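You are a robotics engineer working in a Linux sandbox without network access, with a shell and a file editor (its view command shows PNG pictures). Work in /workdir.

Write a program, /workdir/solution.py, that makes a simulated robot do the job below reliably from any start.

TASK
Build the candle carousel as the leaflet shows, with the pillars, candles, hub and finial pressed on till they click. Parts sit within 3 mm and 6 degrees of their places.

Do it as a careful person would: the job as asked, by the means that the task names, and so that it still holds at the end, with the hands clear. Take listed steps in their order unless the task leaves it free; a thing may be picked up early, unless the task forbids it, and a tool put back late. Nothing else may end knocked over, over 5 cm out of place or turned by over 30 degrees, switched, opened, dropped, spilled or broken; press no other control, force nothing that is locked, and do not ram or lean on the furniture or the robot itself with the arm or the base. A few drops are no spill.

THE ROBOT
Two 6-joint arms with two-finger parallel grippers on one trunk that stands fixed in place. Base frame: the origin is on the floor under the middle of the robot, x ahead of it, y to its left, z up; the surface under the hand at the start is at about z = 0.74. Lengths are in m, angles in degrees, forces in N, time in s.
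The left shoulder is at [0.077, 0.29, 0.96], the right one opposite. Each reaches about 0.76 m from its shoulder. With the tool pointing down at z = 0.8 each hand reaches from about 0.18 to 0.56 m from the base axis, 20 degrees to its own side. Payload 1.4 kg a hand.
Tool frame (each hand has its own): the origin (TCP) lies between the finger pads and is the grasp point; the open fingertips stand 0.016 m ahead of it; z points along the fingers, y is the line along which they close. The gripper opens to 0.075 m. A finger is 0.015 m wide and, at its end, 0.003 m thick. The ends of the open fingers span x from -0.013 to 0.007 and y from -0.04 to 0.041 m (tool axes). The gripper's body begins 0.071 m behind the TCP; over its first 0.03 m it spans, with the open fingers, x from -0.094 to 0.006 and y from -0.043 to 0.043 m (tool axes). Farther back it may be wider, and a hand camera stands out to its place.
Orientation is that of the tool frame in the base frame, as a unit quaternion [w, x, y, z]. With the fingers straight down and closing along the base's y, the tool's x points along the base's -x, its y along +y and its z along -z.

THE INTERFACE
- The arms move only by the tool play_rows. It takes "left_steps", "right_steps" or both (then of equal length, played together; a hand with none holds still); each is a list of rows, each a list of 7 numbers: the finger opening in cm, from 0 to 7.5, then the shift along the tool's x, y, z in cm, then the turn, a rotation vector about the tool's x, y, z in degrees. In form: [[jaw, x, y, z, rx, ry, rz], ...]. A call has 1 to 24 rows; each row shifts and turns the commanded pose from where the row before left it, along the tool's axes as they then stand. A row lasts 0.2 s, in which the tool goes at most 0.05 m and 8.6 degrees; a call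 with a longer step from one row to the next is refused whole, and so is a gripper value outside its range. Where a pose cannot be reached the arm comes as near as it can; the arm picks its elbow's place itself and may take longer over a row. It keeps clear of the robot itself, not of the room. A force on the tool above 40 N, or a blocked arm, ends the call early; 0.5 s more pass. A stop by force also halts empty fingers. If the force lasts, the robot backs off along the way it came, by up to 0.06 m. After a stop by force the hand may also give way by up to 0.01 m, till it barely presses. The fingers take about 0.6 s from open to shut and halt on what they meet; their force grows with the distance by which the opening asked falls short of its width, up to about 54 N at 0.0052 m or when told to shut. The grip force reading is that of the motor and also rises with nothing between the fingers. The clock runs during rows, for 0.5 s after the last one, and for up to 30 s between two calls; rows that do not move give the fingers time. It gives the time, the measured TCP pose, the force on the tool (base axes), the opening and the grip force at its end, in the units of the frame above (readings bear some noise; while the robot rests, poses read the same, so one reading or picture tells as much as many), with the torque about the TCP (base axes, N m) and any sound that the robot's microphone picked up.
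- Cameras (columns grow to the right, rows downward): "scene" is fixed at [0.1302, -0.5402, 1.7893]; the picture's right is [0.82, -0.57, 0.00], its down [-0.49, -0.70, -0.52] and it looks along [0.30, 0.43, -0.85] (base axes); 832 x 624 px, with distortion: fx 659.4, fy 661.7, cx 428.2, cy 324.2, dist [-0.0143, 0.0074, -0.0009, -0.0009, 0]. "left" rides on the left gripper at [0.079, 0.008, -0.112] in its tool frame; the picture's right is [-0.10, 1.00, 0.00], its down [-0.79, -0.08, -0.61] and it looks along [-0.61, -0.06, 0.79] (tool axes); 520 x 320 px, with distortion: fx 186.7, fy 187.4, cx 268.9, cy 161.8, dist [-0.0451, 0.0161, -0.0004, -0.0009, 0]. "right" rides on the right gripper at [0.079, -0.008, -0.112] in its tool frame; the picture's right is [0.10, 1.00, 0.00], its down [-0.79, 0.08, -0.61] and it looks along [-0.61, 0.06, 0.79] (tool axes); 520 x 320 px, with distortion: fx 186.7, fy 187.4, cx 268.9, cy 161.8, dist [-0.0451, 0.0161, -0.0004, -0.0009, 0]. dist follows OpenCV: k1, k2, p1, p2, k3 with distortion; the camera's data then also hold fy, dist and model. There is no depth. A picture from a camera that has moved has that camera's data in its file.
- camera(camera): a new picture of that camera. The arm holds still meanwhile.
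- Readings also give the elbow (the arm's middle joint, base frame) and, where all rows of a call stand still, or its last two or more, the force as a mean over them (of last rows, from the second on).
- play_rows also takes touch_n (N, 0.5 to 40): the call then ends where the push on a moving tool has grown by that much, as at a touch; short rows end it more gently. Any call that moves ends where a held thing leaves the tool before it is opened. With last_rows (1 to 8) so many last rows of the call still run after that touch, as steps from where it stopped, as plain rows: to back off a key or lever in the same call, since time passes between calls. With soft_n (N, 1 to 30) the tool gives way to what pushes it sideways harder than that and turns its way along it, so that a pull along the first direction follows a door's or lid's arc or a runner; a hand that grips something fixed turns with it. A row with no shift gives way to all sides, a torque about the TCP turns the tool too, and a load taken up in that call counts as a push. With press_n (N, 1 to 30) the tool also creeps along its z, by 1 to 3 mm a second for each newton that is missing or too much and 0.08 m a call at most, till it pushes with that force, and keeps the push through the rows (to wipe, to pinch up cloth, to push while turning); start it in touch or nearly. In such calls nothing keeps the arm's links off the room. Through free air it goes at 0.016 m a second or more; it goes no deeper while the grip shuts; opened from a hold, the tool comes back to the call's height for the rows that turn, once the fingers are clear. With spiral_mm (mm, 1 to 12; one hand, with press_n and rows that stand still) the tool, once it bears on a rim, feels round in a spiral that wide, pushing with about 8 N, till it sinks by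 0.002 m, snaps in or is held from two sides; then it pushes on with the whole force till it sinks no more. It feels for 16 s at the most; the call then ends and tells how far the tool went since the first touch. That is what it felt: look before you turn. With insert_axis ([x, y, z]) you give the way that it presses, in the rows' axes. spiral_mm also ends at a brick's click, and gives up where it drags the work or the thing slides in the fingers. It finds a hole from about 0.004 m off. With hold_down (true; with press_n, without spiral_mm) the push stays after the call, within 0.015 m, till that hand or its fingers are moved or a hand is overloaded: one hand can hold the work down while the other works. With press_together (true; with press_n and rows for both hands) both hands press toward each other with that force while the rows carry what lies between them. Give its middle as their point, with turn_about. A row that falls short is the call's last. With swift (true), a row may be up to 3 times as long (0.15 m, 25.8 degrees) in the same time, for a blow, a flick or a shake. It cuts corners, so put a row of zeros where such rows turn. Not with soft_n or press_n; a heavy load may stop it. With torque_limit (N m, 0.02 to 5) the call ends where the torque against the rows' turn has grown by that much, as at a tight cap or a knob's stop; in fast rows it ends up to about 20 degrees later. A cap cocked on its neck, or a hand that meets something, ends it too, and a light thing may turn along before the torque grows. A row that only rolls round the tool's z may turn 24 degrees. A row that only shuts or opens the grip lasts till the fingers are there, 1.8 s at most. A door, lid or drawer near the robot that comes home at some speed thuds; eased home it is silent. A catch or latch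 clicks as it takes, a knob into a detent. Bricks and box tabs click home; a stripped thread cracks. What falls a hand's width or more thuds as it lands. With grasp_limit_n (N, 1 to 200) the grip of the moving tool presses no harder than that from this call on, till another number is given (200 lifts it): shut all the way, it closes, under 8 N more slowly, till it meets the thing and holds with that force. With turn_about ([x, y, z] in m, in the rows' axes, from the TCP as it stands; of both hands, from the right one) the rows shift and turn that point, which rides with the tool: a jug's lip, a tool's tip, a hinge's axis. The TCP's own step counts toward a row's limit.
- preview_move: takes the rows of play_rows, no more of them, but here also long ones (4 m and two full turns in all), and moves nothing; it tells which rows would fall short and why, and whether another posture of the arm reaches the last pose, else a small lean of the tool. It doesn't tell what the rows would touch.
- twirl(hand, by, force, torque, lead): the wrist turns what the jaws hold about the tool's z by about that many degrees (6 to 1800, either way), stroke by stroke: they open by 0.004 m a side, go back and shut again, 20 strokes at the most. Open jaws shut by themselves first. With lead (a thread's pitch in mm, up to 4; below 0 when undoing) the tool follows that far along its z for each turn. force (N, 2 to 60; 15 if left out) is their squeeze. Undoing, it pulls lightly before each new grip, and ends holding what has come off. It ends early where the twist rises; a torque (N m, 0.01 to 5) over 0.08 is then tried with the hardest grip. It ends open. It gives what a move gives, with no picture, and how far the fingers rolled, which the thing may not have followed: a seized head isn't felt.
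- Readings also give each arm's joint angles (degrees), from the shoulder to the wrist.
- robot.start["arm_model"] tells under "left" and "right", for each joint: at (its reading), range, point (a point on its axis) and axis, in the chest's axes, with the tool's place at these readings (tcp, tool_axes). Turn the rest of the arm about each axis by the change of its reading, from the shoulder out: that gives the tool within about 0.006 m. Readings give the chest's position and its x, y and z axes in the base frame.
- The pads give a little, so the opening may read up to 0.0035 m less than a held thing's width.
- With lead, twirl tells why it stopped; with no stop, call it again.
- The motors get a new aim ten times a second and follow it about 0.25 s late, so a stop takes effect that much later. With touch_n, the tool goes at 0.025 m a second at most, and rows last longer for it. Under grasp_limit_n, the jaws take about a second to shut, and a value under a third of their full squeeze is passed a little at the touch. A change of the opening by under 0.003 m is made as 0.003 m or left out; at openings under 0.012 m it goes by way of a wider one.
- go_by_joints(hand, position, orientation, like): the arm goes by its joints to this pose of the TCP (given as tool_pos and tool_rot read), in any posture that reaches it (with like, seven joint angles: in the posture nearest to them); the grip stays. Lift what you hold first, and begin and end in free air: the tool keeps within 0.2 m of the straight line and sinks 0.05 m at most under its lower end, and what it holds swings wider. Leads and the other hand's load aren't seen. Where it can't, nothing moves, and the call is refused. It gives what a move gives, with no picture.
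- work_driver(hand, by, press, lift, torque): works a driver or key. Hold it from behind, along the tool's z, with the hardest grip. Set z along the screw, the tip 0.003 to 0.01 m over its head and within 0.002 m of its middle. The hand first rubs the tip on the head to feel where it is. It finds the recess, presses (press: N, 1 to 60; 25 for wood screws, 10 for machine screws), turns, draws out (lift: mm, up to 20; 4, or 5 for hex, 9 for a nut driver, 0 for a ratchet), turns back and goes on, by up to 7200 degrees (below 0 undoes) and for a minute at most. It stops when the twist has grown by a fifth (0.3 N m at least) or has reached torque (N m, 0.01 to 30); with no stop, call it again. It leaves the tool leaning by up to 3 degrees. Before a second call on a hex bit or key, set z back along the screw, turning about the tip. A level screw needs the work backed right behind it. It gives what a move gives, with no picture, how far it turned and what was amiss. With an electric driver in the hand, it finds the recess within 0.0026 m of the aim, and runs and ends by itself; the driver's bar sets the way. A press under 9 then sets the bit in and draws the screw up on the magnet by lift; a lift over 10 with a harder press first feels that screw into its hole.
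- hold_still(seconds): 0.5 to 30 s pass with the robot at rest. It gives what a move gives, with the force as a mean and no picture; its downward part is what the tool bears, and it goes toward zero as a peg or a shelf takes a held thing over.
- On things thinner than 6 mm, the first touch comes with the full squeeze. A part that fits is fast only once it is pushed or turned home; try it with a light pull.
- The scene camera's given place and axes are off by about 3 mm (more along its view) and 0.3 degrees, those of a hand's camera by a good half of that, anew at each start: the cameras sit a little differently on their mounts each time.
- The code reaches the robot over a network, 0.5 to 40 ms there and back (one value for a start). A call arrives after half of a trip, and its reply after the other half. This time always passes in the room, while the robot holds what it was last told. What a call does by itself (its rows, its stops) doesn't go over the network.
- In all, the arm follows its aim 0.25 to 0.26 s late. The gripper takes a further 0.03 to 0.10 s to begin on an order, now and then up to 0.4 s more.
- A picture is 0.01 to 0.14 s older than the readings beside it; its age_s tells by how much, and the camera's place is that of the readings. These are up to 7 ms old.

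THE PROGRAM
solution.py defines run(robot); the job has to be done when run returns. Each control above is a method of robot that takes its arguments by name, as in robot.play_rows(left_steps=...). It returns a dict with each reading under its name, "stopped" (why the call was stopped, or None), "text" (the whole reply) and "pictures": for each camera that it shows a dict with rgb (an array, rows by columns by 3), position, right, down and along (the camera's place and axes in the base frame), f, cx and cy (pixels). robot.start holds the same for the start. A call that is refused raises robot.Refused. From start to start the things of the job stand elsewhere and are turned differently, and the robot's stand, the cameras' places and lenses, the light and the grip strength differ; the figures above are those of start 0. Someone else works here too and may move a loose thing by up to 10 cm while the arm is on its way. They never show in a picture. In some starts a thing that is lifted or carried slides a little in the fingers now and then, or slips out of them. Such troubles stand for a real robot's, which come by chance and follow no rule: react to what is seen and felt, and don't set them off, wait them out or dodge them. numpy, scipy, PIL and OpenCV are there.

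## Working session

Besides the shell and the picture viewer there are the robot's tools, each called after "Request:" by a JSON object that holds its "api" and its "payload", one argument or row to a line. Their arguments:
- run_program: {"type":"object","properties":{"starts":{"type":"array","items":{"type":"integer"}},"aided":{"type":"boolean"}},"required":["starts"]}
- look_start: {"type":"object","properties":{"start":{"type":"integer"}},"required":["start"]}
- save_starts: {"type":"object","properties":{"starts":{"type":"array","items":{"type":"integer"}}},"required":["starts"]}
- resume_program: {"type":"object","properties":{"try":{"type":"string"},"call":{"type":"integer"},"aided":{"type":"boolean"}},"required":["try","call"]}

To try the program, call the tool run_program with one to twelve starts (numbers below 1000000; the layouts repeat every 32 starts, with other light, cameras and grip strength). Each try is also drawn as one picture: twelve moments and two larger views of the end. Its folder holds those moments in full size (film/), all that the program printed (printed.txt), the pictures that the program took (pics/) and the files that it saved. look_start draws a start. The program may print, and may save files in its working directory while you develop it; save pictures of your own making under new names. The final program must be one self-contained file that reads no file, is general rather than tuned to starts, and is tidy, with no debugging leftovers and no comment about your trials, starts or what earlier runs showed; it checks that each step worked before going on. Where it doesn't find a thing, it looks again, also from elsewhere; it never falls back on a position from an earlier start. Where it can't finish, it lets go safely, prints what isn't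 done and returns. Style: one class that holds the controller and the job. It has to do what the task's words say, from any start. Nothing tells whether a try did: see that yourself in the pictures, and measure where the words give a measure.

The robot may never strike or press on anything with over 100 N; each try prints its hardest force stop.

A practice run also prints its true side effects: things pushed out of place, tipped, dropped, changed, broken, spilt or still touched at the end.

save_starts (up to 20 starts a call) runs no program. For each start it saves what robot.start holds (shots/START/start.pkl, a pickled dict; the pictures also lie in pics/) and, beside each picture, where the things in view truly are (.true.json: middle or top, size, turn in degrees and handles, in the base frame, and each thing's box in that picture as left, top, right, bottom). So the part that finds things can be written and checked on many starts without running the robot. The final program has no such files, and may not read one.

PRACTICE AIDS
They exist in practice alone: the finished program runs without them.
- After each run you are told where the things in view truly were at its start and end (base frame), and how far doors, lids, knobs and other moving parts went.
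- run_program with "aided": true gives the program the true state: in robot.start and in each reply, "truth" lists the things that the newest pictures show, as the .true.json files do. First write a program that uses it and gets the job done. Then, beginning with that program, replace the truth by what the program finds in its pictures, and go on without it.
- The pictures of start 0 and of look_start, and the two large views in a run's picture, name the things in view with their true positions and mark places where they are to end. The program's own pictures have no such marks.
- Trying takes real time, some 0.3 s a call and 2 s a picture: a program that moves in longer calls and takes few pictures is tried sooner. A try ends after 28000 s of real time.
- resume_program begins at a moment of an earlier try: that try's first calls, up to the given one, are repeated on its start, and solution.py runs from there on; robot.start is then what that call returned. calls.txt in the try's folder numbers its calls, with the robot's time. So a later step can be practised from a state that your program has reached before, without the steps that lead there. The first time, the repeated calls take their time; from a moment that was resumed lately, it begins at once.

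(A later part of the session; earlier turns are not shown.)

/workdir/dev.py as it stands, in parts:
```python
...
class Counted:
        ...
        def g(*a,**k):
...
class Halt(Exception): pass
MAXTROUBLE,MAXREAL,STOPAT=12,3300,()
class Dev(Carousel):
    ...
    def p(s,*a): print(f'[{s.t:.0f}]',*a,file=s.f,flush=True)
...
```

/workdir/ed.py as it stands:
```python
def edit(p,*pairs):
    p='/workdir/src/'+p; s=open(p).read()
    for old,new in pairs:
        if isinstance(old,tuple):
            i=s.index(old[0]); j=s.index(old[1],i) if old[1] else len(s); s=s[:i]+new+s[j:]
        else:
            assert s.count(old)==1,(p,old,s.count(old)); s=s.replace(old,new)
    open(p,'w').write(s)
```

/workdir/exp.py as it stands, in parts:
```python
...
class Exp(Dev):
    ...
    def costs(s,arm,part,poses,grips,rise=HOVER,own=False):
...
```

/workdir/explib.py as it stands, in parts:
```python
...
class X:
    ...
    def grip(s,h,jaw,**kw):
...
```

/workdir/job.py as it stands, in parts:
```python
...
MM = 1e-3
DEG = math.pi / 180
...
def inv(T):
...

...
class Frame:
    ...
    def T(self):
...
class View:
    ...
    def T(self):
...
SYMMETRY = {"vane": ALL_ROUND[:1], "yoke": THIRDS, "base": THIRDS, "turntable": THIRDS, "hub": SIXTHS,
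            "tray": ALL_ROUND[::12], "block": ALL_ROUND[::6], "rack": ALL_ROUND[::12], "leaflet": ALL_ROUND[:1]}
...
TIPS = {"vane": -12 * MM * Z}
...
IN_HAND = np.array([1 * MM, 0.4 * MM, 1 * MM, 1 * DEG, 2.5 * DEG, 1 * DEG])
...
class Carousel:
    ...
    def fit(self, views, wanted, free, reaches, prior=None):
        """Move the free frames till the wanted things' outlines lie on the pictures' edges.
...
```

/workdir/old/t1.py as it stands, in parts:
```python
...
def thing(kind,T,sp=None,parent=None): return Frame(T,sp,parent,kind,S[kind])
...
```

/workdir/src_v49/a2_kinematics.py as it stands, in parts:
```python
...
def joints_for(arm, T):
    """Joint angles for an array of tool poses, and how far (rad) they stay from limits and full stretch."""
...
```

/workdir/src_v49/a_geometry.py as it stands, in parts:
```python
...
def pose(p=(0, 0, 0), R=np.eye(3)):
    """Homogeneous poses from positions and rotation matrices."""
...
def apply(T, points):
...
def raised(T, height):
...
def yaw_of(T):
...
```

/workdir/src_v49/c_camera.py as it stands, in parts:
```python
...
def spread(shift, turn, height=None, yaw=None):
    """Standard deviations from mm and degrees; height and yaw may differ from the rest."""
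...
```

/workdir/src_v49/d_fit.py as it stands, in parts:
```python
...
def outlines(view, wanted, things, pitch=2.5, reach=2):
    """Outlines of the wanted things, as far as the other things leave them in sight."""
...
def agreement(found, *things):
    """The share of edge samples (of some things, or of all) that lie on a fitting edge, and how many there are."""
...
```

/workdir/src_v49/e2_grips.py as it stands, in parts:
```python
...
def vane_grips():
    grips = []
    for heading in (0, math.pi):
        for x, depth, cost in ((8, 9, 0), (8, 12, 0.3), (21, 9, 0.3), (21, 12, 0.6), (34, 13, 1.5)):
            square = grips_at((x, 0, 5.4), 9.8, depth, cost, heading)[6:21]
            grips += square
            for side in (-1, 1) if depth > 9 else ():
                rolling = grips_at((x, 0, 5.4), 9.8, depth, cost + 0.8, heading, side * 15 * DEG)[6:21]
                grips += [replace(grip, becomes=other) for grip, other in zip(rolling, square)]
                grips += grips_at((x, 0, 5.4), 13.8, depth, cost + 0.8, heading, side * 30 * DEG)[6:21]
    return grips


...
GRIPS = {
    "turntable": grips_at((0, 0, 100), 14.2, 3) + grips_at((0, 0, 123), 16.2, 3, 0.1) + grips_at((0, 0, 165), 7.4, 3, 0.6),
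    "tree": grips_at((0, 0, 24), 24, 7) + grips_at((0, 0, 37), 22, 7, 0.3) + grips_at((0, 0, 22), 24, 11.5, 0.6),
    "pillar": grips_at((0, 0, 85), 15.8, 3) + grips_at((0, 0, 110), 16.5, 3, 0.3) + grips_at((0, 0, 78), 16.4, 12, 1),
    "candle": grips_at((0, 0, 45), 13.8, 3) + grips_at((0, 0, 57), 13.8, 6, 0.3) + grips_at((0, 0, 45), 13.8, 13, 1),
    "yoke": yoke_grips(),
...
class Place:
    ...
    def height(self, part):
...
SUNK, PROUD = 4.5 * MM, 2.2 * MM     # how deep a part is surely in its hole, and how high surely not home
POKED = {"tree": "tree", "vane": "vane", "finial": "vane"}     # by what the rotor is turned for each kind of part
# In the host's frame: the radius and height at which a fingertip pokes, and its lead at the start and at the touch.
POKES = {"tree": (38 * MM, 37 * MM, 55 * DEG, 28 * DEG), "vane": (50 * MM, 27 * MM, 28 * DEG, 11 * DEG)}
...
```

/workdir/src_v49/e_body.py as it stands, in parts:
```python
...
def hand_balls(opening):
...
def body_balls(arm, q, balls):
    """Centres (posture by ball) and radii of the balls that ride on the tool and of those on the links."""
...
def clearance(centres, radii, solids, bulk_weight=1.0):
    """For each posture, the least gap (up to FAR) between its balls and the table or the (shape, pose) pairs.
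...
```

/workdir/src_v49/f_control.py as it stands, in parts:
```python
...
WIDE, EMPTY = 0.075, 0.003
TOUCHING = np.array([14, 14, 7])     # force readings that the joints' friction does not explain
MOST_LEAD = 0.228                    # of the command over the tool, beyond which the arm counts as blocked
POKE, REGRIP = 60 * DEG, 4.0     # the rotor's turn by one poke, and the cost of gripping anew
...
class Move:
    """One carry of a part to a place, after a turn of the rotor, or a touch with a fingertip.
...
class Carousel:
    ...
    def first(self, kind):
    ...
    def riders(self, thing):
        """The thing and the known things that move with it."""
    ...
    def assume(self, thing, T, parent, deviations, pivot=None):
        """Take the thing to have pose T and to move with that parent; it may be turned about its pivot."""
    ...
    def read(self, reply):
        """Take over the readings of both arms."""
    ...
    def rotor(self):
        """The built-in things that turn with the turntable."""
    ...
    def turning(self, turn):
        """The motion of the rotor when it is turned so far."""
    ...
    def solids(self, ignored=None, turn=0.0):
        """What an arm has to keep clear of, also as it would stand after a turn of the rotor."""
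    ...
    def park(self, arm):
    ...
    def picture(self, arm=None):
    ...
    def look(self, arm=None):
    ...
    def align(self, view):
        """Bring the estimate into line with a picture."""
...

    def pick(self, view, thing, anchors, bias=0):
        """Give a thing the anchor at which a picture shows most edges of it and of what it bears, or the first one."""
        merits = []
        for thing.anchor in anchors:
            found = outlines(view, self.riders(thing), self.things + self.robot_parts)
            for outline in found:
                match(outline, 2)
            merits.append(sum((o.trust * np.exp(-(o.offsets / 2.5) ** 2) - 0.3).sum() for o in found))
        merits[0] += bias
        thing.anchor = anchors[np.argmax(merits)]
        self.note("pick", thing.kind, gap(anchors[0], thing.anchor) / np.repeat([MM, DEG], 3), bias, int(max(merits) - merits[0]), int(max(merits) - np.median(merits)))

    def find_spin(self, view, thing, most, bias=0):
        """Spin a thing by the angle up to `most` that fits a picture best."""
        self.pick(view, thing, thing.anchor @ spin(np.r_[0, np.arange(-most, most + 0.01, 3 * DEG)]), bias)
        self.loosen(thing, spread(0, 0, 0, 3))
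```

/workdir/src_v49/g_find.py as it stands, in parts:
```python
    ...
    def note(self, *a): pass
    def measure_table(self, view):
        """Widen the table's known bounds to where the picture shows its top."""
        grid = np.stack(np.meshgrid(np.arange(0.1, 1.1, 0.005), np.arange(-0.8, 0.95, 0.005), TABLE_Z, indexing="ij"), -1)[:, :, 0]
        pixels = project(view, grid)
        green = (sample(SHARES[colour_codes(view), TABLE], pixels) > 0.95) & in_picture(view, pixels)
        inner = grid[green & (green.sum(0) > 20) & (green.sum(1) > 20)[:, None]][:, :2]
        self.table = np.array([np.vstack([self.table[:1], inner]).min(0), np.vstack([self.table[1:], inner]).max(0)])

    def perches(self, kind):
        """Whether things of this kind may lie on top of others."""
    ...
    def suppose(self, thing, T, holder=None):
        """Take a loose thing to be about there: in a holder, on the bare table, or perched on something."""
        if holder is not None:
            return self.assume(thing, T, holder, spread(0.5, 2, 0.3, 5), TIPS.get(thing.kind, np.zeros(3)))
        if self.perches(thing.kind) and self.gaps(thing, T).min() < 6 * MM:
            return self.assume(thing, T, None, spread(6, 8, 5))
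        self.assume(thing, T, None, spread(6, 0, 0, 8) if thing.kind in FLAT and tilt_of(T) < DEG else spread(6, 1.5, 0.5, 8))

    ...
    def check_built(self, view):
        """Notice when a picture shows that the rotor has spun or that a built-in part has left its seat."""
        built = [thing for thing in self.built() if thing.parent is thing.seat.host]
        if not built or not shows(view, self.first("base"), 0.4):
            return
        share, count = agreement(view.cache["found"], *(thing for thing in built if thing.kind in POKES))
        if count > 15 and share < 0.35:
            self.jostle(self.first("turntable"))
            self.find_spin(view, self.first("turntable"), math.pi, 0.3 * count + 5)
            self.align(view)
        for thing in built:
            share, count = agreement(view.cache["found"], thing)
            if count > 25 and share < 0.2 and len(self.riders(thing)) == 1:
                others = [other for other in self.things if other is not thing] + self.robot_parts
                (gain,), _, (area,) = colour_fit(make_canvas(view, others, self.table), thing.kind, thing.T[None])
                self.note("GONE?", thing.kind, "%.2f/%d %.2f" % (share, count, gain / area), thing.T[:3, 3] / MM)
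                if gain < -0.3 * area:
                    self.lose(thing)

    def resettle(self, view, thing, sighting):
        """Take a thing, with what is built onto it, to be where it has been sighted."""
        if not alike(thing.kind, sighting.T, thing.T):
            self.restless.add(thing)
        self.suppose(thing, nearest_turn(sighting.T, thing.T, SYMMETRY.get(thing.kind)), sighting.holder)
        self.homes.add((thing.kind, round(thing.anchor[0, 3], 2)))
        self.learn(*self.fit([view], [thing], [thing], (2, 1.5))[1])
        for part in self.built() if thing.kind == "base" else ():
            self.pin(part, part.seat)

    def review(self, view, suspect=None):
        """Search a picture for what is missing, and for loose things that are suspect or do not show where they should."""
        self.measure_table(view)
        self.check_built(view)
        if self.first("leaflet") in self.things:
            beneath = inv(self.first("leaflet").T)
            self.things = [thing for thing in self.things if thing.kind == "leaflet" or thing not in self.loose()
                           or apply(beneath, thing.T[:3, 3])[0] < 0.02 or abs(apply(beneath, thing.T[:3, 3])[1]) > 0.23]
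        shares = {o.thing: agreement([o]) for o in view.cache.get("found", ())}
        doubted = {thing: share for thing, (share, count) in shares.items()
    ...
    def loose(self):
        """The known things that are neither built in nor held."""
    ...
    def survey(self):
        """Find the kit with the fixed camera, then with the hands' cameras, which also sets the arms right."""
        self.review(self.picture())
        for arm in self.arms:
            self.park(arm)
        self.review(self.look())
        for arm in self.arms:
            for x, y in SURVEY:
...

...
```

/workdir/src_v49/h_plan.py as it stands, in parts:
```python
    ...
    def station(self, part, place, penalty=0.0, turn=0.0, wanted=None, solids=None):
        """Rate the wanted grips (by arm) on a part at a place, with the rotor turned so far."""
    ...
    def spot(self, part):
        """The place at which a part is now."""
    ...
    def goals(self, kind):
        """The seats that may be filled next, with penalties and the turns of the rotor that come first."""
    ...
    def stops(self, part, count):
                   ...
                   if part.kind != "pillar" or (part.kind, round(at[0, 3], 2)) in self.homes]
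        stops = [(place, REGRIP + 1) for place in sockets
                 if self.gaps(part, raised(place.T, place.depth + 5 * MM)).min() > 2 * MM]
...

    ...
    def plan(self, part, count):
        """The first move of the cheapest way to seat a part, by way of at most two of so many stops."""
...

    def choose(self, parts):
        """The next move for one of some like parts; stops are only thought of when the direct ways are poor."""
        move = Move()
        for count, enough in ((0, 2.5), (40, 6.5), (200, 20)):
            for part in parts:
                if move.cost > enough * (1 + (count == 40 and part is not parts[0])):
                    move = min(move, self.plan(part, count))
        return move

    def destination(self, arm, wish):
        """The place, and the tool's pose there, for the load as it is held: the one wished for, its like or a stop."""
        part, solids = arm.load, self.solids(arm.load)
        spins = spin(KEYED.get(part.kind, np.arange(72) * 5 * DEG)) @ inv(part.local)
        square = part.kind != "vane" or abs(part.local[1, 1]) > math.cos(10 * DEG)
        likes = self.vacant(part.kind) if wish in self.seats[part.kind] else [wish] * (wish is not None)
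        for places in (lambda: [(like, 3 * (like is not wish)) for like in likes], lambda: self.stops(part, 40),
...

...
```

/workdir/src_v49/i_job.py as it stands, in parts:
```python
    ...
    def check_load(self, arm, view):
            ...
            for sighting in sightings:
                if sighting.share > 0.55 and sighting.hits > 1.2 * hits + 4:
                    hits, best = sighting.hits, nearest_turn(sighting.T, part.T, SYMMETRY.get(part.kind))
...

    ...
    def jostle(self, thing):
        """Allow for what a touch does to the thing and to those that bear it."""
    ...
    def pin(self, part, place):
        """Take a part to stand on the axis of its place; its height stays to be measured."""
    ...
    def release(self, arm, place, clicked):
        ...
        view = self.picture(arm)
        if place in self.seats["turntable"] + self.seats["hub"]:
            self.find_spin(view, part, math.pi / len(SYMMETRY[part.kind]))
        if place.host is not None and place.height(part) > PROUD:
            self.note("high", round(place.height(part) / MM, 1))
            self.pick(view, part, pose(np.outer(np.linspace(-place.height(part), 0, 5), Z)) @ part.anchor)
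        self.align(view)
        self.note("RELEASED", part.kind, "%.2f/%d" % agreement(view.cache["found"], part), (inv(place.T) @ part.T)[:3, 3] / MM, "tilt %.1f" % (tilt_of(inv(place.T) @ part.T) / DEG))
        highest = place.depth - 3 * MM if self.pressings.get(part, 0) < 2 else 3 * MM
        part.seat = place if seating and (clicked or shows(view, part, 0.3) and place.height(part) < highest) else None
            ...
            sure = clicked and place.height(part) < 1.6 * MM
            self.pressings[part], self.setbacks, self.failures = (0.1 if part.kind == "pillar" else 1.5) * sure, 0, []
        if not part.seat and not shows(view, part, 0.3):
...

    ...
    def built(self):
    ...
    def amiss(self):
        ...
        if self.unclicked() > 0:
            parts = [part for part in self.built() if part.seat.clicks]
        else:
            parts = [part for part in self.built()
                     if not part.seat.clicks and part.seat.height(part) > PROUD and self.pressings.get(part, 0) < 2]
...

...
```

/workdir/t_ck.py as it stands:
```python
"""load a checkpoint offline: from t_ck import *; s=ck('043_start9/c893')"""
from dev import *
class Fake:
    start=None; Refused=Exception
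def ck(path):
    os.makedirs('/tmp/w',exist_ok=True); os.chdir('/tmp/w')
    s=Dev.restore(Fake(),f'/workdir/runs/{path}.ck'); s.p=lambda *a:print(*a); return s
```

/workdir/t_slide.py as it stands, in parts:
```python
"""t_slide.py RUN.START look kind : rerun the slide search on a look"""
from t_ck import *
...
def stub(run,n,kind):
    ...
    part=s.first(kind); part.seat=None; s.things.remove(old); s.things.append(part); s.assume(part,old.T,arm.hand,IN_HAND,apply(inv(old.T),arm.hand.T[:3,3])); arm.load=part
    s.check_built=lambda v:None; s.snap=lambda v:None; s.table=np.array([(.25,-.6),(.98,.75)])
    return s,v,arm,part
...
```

```bash
cd /workdir; python3 - <<'E'
s=open('t_slide.py').read()
s=s.replace("s.check_built=lambda v:None;","s.align=lambda v:(v.cache.__setitem__('found',s.fit([v],[part],[part],(4,3,2,1.5))[0]),v)[1]; s.check_built=lambda v:None;")
open('t_slide.py','w').write(s)
E
export OMP_NUM_THREADS=1; CASES="49.20:117:hub 49.20:119:hub 41.1:24:tree 41.1:94:candle 41.5:45:tree 43.13:14:finial 43.16:215:vane 49.19:121:vane 49.23:22:vane 49.10:70:tree 49.25:33:vane 49.22:168:vane"; echo $CASES > slide_cases; python3 t_slide.py $CASES 2>&1 | sed 's/  */ /g' | tr '\n' ' ' | sed 's/s 4/s\n4/g'; cp v/m.png v/a.png
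python3 - <<'E'
from ed import edit
edit('g_find.py',('''            return self.assume(thing, T, holder, spread(0.5, 2, 0.3, 5), TIPS.get(thing.kind, np.zeros(3)))
''','''            if holder.shape is None:
                return self.assume(thing, T, holder, 2.5 * IN_HAND, apply(inv(T), holder.T[:3, 3]))
            return self.assume(thing, T, holder, spread(0.5, 2, 0.3, 5), TIPS.get(thing.kind, np.zeros(3)))
'''))
E
python3 build.py; echo; echo; python3 t_slide.py $CASES 2>&1 | sed 's/  */ /g' | tr '\n' ' ' | sed 's/s 4/s\n4/g'
```

```text
49.20:117:hub  load 0.51/177  0.0s
49.20:119:hub  load 0.78/189  0.0s
41.1:24:tree  load 0.50/72  SLID? 36 0.69/39 0.67/35  1.3s
41.1:94:candle  load 0.42/58  SLID? 24 0.54/24 0.52/27  0.5s
41.5:45:tree  load 0.96/26  0.0s
43.13:14:finial  load 0.81/32  0.0s
43.16:215:vane  load 0.77/111  0.0s
49.19:121:vane  load 0.13/130  SLID? 17 0.13/17 0.46/42  0.6s
49.23:22:vane  load 0.29/39  SLID? 11 0.31/11 0.38/16  0.4s
49.10:70:tree  load 0.37/24  SLID? 9 0.00/0 0.00/0  0.4s
49.25:33:vane  load 0.00/25  SLID? 0 0.00/0 0.26/4  0.5s
49.22:168:vane  load 0.47/22  SLID? 10 0.47/8 0.34/5  0.4s 

49.20:117:hub  load 0.51/177  0.0s
49.20:119:hub  load 0.78/189  0.0s
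41.1:24:tree  load 0.50/72  SLID? 36 0.70/38 0.91/39  1.0s
41.1:94:candle  load 0.42/58  SLID? 24 0.53/23 0.70/37  SLID [ 4.7 1.4 -12.7] [-2.8 4.7 1.6]  0.6s
41.5:45:tree  load 0.96/26  0.0s
43.13:14:finial  load 0.81/32  0.0s
43.16:215:vane  load 0.77/111  0.0s
49.19:121:vane  load 0.13/130  SLID? 17 0.14/18 0.57/57  SLID [-6.5 0.8 -1.9] [-0.5 -2.6 1.6]  0.9s
49.23:22:vane  load 0.29/39  SLID? 11 0.28/11 0.42/15  0.4s
49.10:70:tree  load 0.37/24  SLID? 9 0.00/0 0.00/0  0.5s
49.25:33:vane  load 0.00/25  SLID? 0 0.08/2 0.26/7  0.5s
49.22:168:vane  load 0.47/22  SLID? 10 0.49/9 0.38/8  0.5s 
```

View /workdir/v/m.png

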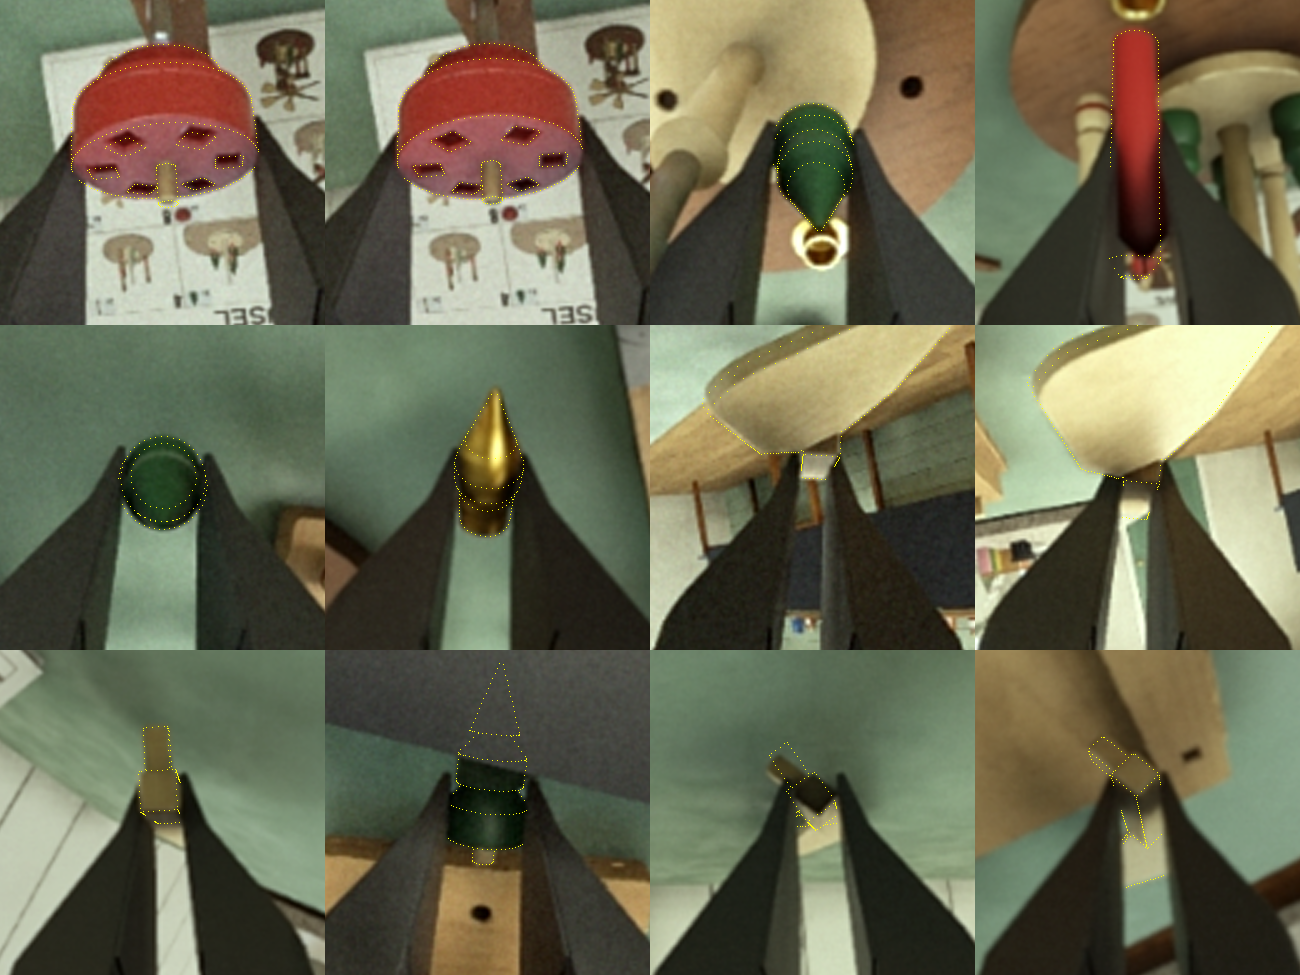

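```bash
cd /workdir; python3 - <<'E'
from ed import edit
edit('g_find.py',('''        self.measure_table(view)
        self.check_built(view)
        if self.first("leaflet") in self.things:
            beneath = inv(self.first("leaflet").T)
            self.things = [thing for thing in self.things if thing.kind == "leaflet" or thing not in self.loose()
                           or apply(beneath, thing.T[:3, 3])[0] < 0.02 or abs(apply(beneath, thing.T[:3, 3])[1]) > 0.23]
''','''        self.check_built(view)
'''),
('''        for part in self.built() if thing.kind == "base" else ():
            self.pin(part, part.seat)
''','''        for part in self.built() if thing.kind == "base" else ():
            self.pin(part, part.seat)
        for printed in self.loose() if thing.kind == "leaflet" else ():
            behind, beside, _ = apply(inv(thing.T), printed.T[:3, 3])
            if behind > 0.02 and abs(beside) < 0.23:
                self.things.remove(printed)
'''),
('''        self.review(self.picture())
        for arm in self.arms:
            self.park(arm)
        self.review(self.look())
''','''        self.review(self.measure_table(self.picture()))
        for arm in self.arms:
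            self.park(arm)
        self.review(self.measure_table(self.look()))
'''),
('''inner]).max(0)])
''','''inner]).max(0)])
        return view
'''),
(('''        share, count = agreement(view.cache["found"], *(thing for thing in built if thing.kind in POKES))''','''        for thing in built:
            share'''),'''        rotor, hub = self.first("turntable"), self.first("hub")
        for kinds in (POKES, ("tree",) if hub.seat else ()):
            marks, before = [thing for thing in built if thing.kind in kinds], rotor.anchor
            share, count = agreement(view.cache["found"], *marks) if marks else (1, 0)
            if count > 15 and share < 0.35:
                self.jostle(rotor)
                self.find_spin(view, rotor, math.pi, 0.3 * count + 5, None if kinds is POKES else marks)
                if kinds is not POKES:
                    hub.anchor = inv(rotor.anchor) @ before @ hub.anchor
                self.align(view)
'''),
('''            if count > 25 and share < 0.2 and len(self.riders(thing)) == 1:''','''            caged = thing.kind in ("tree", "pillar") and self.first("yoke").seat
            if count > 25 and share < 0.2 and len(self.riders(thing)) == 1 and not caged:'''))
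edit('f_control.py',('np.array([14, 14, 7])','np.array([20, 20, 7.5])'),
('''anchors, bias=0):
        """Give a thing the anchor at which a picture shows most edges of it and of what it bears, or the first one."""''','''anchors, bias=0, marks=None):
        """Give a thing the anchor at which a picture shows most edges of the marks, by default of all that it bears."""'''),
('outlines(view, self.riders(thing), self.things','outlines(view, marks or self.riders(thing), self.things'),
('def find_spin(self, view, thing, most, bias=0):','def find_spin(self, view, thing, most, bias=0, marks=None):'),
('3 * DEG)]), bias)','3 * DEG)]), bias, marks)'))
edit('e2_grips.py',('(21, 9, 0.3), (21, 12, 0.6)','(24, 9, 0.3), (24, 12, 0.6)'))
edit('h_plan.py',('stops = [(place, REGRIP + 1) for place in sockets','stops = [(place, REGRIP + (7 if part.kind == "vane" else 1)) for place in sockets'))
edit('i_job.py',('''                if sighting.share > 0.55 and sighting.hits > 1.2 * hits + 4:''','''                if sighting.share > 0.4 and sighting.hits > (1.25 * hits + 4) * (1 if sighting.share > 0.6 else 1.6):'''),
('''        if place in self.seats["turntable"] + self.seats["hub"]:
            self.find_spin(view, part, math.pi / len(SYMMETRY[part.kind]))
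        if place.host is not None and place.height(part) > PROUD:
            self.note("high", round(place.height(part) / MM, 1))
            self.pick(view, part, pose(np.outer(np.linspace(-place.height(part), 0, 5), Z)) @ part.anchor)
''','''        if place.host is not None and place.height(part) > PROUD:
            self.note("high", round(place.height(part) / MM, 1))
            self.pick(view, part, pose(np.outer(np.linspace(-place.height(part), 0, 5), Z)) @ part.anchor)
        if place in self.seats["turntable"] + self.seats["hub"]:
            self.find_spin(view, part, math.pi / len(SYMMETRY[part.kind]))
'''),
('''            self.pressings[part], self.setbacks, self.failures = (0.1 if part.kind == "pillar" else 1.5) * sure, 0, []''','''            self.pressings[part], self.setbacks = TRUST.get(part.kind, 1.5) * sure, 0'''),
('''        else:
            parts = [part for part in self.built()
''','''        else:
            self.pressings.update({part: TRUST.get(part.kind, 1.5) for part in self.built() if part.seat.clicks})
            parts = [part for part in self.built()
'''))
edit('e2_grips.py',('POKED = {','TRUST = {"pillar": 0.1}     # in pressings that a part which has clicked is taken to have had; pillars come loose soonest\nPOKED = {'))
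E
sed -i 's/^MAXTROUBLE,MAXREAL,STOPAT=12,3300/MAXTROUBLE,MAXREAL,STOPAT=24,3600/' dev.py; python3 build.py; grep -n "def agreement" -A12 src/d_fit.py; cat > t_why.py <<'E'
from t_ck import *
s=ck(sys.argv[1]); s.table[0,0]=float(sys.argv[3])*MM if len(sys.argv)>3 else s.table[0,0]
for part in [p for p in s.loose() if p.kind==sys.argv[2]]:
    st=s.station(part,s.spot(part)); G=GRIPS[part.kind]
    print(part.T[:3,3]/MM,'yaw %.0f'%(yaw_of(part.T)/DEG),'feasible grips',np.isfinite(st.costs).sum(1),st.costs.min(1))
    for a in range(2):
        print('  ',' | '.join('%d %.0f %s%s %.1f'%(G[k].point[0]/MM if part.kind=='vane' else G[k].point[2]/MM,G[k].cost*10,G[k].hold[:3,2].round(1),'a'*G[k].askew,st.costs[a,k]) for k in np.argsort(st.costs[a])[:12] if np.isfinite(st.costs[a,k])))
    for c in (0,40,200):
        m=s.plan(part,c); print('  plan',c,round(m.cost,1),m.part and (m.arm.name,m.grip.hold[:3,2].round(1),m.place.host and m.place.host.kind,m.place.T[:3,3]/MM))
E
python3 t_why.py 049_start19/c722 vane 275
```

```text
126:def agreement(found, *things):
127-    """The share of edge samples (of some things, or of all) that lie on a fitting edge, and how many there are."""
128-    hits = [o.trust * (np.abs(o.offsets) < 1.0) for o in found if not things or o.thing in things]
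129-    hits = np.concatenate(hits) if hits else np.zeros(0)
130-    return (float(hits.mean()) if len(hits) else 0.0), len(hits)
131-
132-
133-def shows(view, thing, least):
134-    """Whether a picture bears a thing's pose out, as far as it can tell."""
135-    share, count = agreement(view.cache["found"], thing)
136-    return share >= least or count < 12
137-
138-
[770.  242.4 751.1] yaw 94 feasible grips [4 0] [2.5 inf]
   8 11 [ 0.2 -0.3 -1. ]a 2.5 | 8 11 [ 0.  -0.3 -1. ]a 2.7 | 8 11 [ 0.3 -0.2 -0.9]a 3.3 | 8 11 [-0.2 -0.3 -1. ]a 3.3
   
  plan 0 inf None
  plan 40 14.7 ('left', array([-0.2, -0.3, -1. ]), None, array([429.2, 542. , 752.3]))
  plan 200 13.4 ('left', array([ 0.2, -0.3, -1. ]), None, array([545.3, 511. , 752.3]))
[376.3 363.1 765.1] yaw -0 feasible grips [26  0] [0.6 inf]
   24 3 [ 0.5  0.  -0.9] 0.6 | 24 3 [ 0.3  0.  -0.9] 0.6 | 24 6 [ 0.2  0.  -1. ] 0.7 | 24 3 [ 0.2  0.  -1. ] 0.7 | 34 15 [ 0.3  0.  -0.9] 0.7 | 24 6 [ 0.  0. -1.] 0.8 | 34 15 [ 0.6  0.  -0.8] 0.8 | 34 15 [ 0.8  0.  -0.6] 0.8 | 24 3 [ 0.  0. -1.] 0.8 | 24 3 [ 0.6  0.  -0.8] 0.8 | 24 6 [ 0.3  0.  -0.9] 0.8 | 24 6 [ 0.5  0.  -0.9] 0.9
   
  plan 0 inf None
  plan 40 16.6 ('left', array([ 0.2,  0. , -1. ]), None, array([362.6, 513. , 752.3]))
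  plan 200 10.9 ('left', array([-0.2,  0. , -1. ]), None, array([408.4,  28.1, 752.3]))
```

```bash
cd /workdir; cat > t_goal.py <<'E'
from t_ck import *
s=ck(sys.argv[1]); part=[p for p in s.loose() if p.kind=='vane'][-1]; G=GRIPS['vane']
print([round(yaw_of(t.T)/DEG) for t in s.built() if t.kind=='vane'], s.first('hub').T[:3,3]/MM)
ks=[k for k,g in enumerate(G) if not g.askew and abs(g.point[0]-.024)<1e-4 and abs(g.cost-.3)<.01 and abs(g.hold[1,2])<.01]
arm=s.arms[0]
for goal in s.goals('vane')[::2]:
    st=s.station(part,*goal); yaw=yaw_of(s.turning(goal[2])@goal[0].T)/DEG
    ok=[k for k in ks if np.isfinite(st.costs[:,k]).any()]
    print('%4.0f'%yaw,' | '.join('%s%.1f %s'%('fr'[int(G[k].hold[1,1]<0)],G[k].hold[0,2],st.costs[:,k]) for k in ok))
for goal in s.goals('vane')[::2]:
    T=s.turning(goal[2])@goal[0].T; yaw=yaw_of(T)/DEG
    if abs(yaw)>70: continue
    for k in ks:
        if G[k].hold[1,1]>0 and .4<G[k].hold[0,2]<.9:
            tool=T@G[k].hold; q,sl=joints_for(arm,np.array([tool,raised(tool,.052)])); c,r=body_balls(arm,q[:1],hand_balls(JAWS['vane']))
            print('%4.0f %.1f'%(yaw,G[k].hold[0,2]),sl/DEG,'room %.1f'%(clearance(c,r,s.solids(part,goal[2]),.5)[0]/MM),q[0]/DEG)
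E
python3 t_goal.py 049_start19/c722
```

```text
[2, 62, 121, -179] [546.   -3.7 930.5]
-119 r-0.6 [inf 0.7] | r-0.8 [inf 0.8] | r-0.9 [inf 1.8]
 -89 
 -59 
 -29 
   1 
  31 
  61 
  91 
 121 r-0.6 [0.9 inf] | r-0.8 [0.8 inf] | r-0.9 [1.8 inf]
 151 r-0.6 [0.6 inf] | r-0.8 [ 1. inf] | r-0.9 [2.1 inf]
-179 r-0.6 [1.2 0.9] | r-0.8 [0.9 0.8] | r-0.9 [1.8 1.8]
-149 r-0.6 [inf 0.6] | r-0.8 [inf  1.] | r-0.9 [inf 2.1]
 -59 0.5 [-79.3 -91.3] room -19.3 [ 31.3  64.4  13.8  73.9  76.  -23.8]
 -59 0.6 [-60.5 -71.7] room 3.5 [ 29.9  64.6  13.8  64.5  71.3 -22.3]
 -59 0.8 [14.5  4.7] room -5.9 [ 28.5  45.6  54.8  32.9  66.8 -19.9]
 -59 0.9 [24.4 19.1] room -10.3 [ 27.2  38.2  74.6  10.4  62.6 -16.3]
 -29 0.5 [-77.1 -89. ] room -17.3 [32.  64.4 13.8 71.1 91.5  3. ]
 -29 0.6 [ -1.9 -67.8] room 5.5 [32.2 60.5 21.9 56.9 92.1  2.8]
 -29 0.8 [18.  10.3] room -5.9 [32.4 42.1 61.7 25.5 92.7  2.6]
 -29 0.9 [27.4 22.6] room -10.3 [32.6 35.1 80.5  3.7 93.3  2.1]
   1 0.5 [-81.  -93.1] room -16.7 [ 32.7  64.5  13.8  75.5 106.5  30.1]
   1 0.6 [-63.2 -74.5] room -1.7 [ 34.4  64.6  13.8  66.7 112.3  28.7]
   1 0.8 [11.9 -2. ] room -5.9 [ 36.1  48.2  49.5  38.2 118.   25.9]
   1 0.9 [22.3 16.6] room -10.3 [ 37.8  40.2  70.3  15.3 123.3  21.8]
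  31 0.5 [ -91.2 -103.5] room -5.2 [ 33.1  64.9  13.8  87.1 117.4  60.9]
  31 0.6 [-80.7 -92.4] room -5.7 [ 35.8  65.3  13.8  82.5 126.9  60.9]
  31 0.8 [-70.4 -81.3] room -5.7 [ 38.4  66.5  13.8  76.9 136.5  59.7]
  31 0.9 [-59.9 -69.7] room -10.7 [ 40.7  68.3  13.8  69.2 146.   56.4]
  61 0.5 [-105.3 -117.7] room -5.4 [ 33.2  65.8  13.8 103.4 120.6  95.3]
  61 0.6 [-106.4 -118.3] room -7.3 [ 36.1  67.2  13.8 105.7 130.3  99.7]
  61 0.8 [-108.3 -119.4] room -7.3 [ 38.7  69.1  13.8 109.4 139.7 105.5]
  61 0.9 [-111.6 -121.6] room -8.3 [ 40.9  71.7  13.8 115.5 148.5 113.8]
```

```bash
cd /workdir; python3 - <<'E'
from ed import edit
edit('h_plan.py',(('''    def choose(self, parts):''','''    def destination('''),'''    def choose(self, parts):
        """The next move for one of some like parts; stops are only thought of when the direct ways are poor.

        Vanes in the tray come first, as they are gripped in a way that needs room over the hub.
        """
        move = Move()
        for count, enough in ((0, 2.5), (40, 6.5), (200, 12)):
            for k, part in enumerate(sorted(parts, key=lambda part: part.parent is None)):
                if move.cost > enough * (2 if count and k else 1):
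                    plan = self.plan(part, count)
                    plan.cost -= 3 * (part.kind == "vane" and part.parent is not None and not count)
                    move = min(move, plan)
        return move

'''))
E
python3 build.py; export OMP_NUM_THREADS=1; cat sol_dev.py; cmp sol_dev.py solution.py; timeout 500 python3 t_mock.py 19 2>&1 | tail -5 | cut -c1-200
```

```text
import sys; sys.path.insert(0,'/workdir')
import os
os.environ['OMP_NUM_THREADS']=os.environ['OPENBLAS_NUM_THREADS']='1'
from dev import *
import traceback
RESUME=None
def run(robot):
    if RESUME: s=Dev.restore(robot,'/workdir/runs/'+RESUME); s.survey=lambda:None
    else: s=Dev(robot)
    s.verbose=False; import job; job.print=lambda *a: None if a[0]=='Setback:' else print(*a)
    try: s.run()
    except Halt as h: print('HALT',h)
    except Exception: s.p(traceback.format_exc()); print(traceback.format_exc()[-300:])
    print('real %.0fs robot %.0fs clicks %d'%(time.time()-s.t0,s.t,s.snaps-s.pops))
All parts are built in.
19 412 622.3999999999994
```

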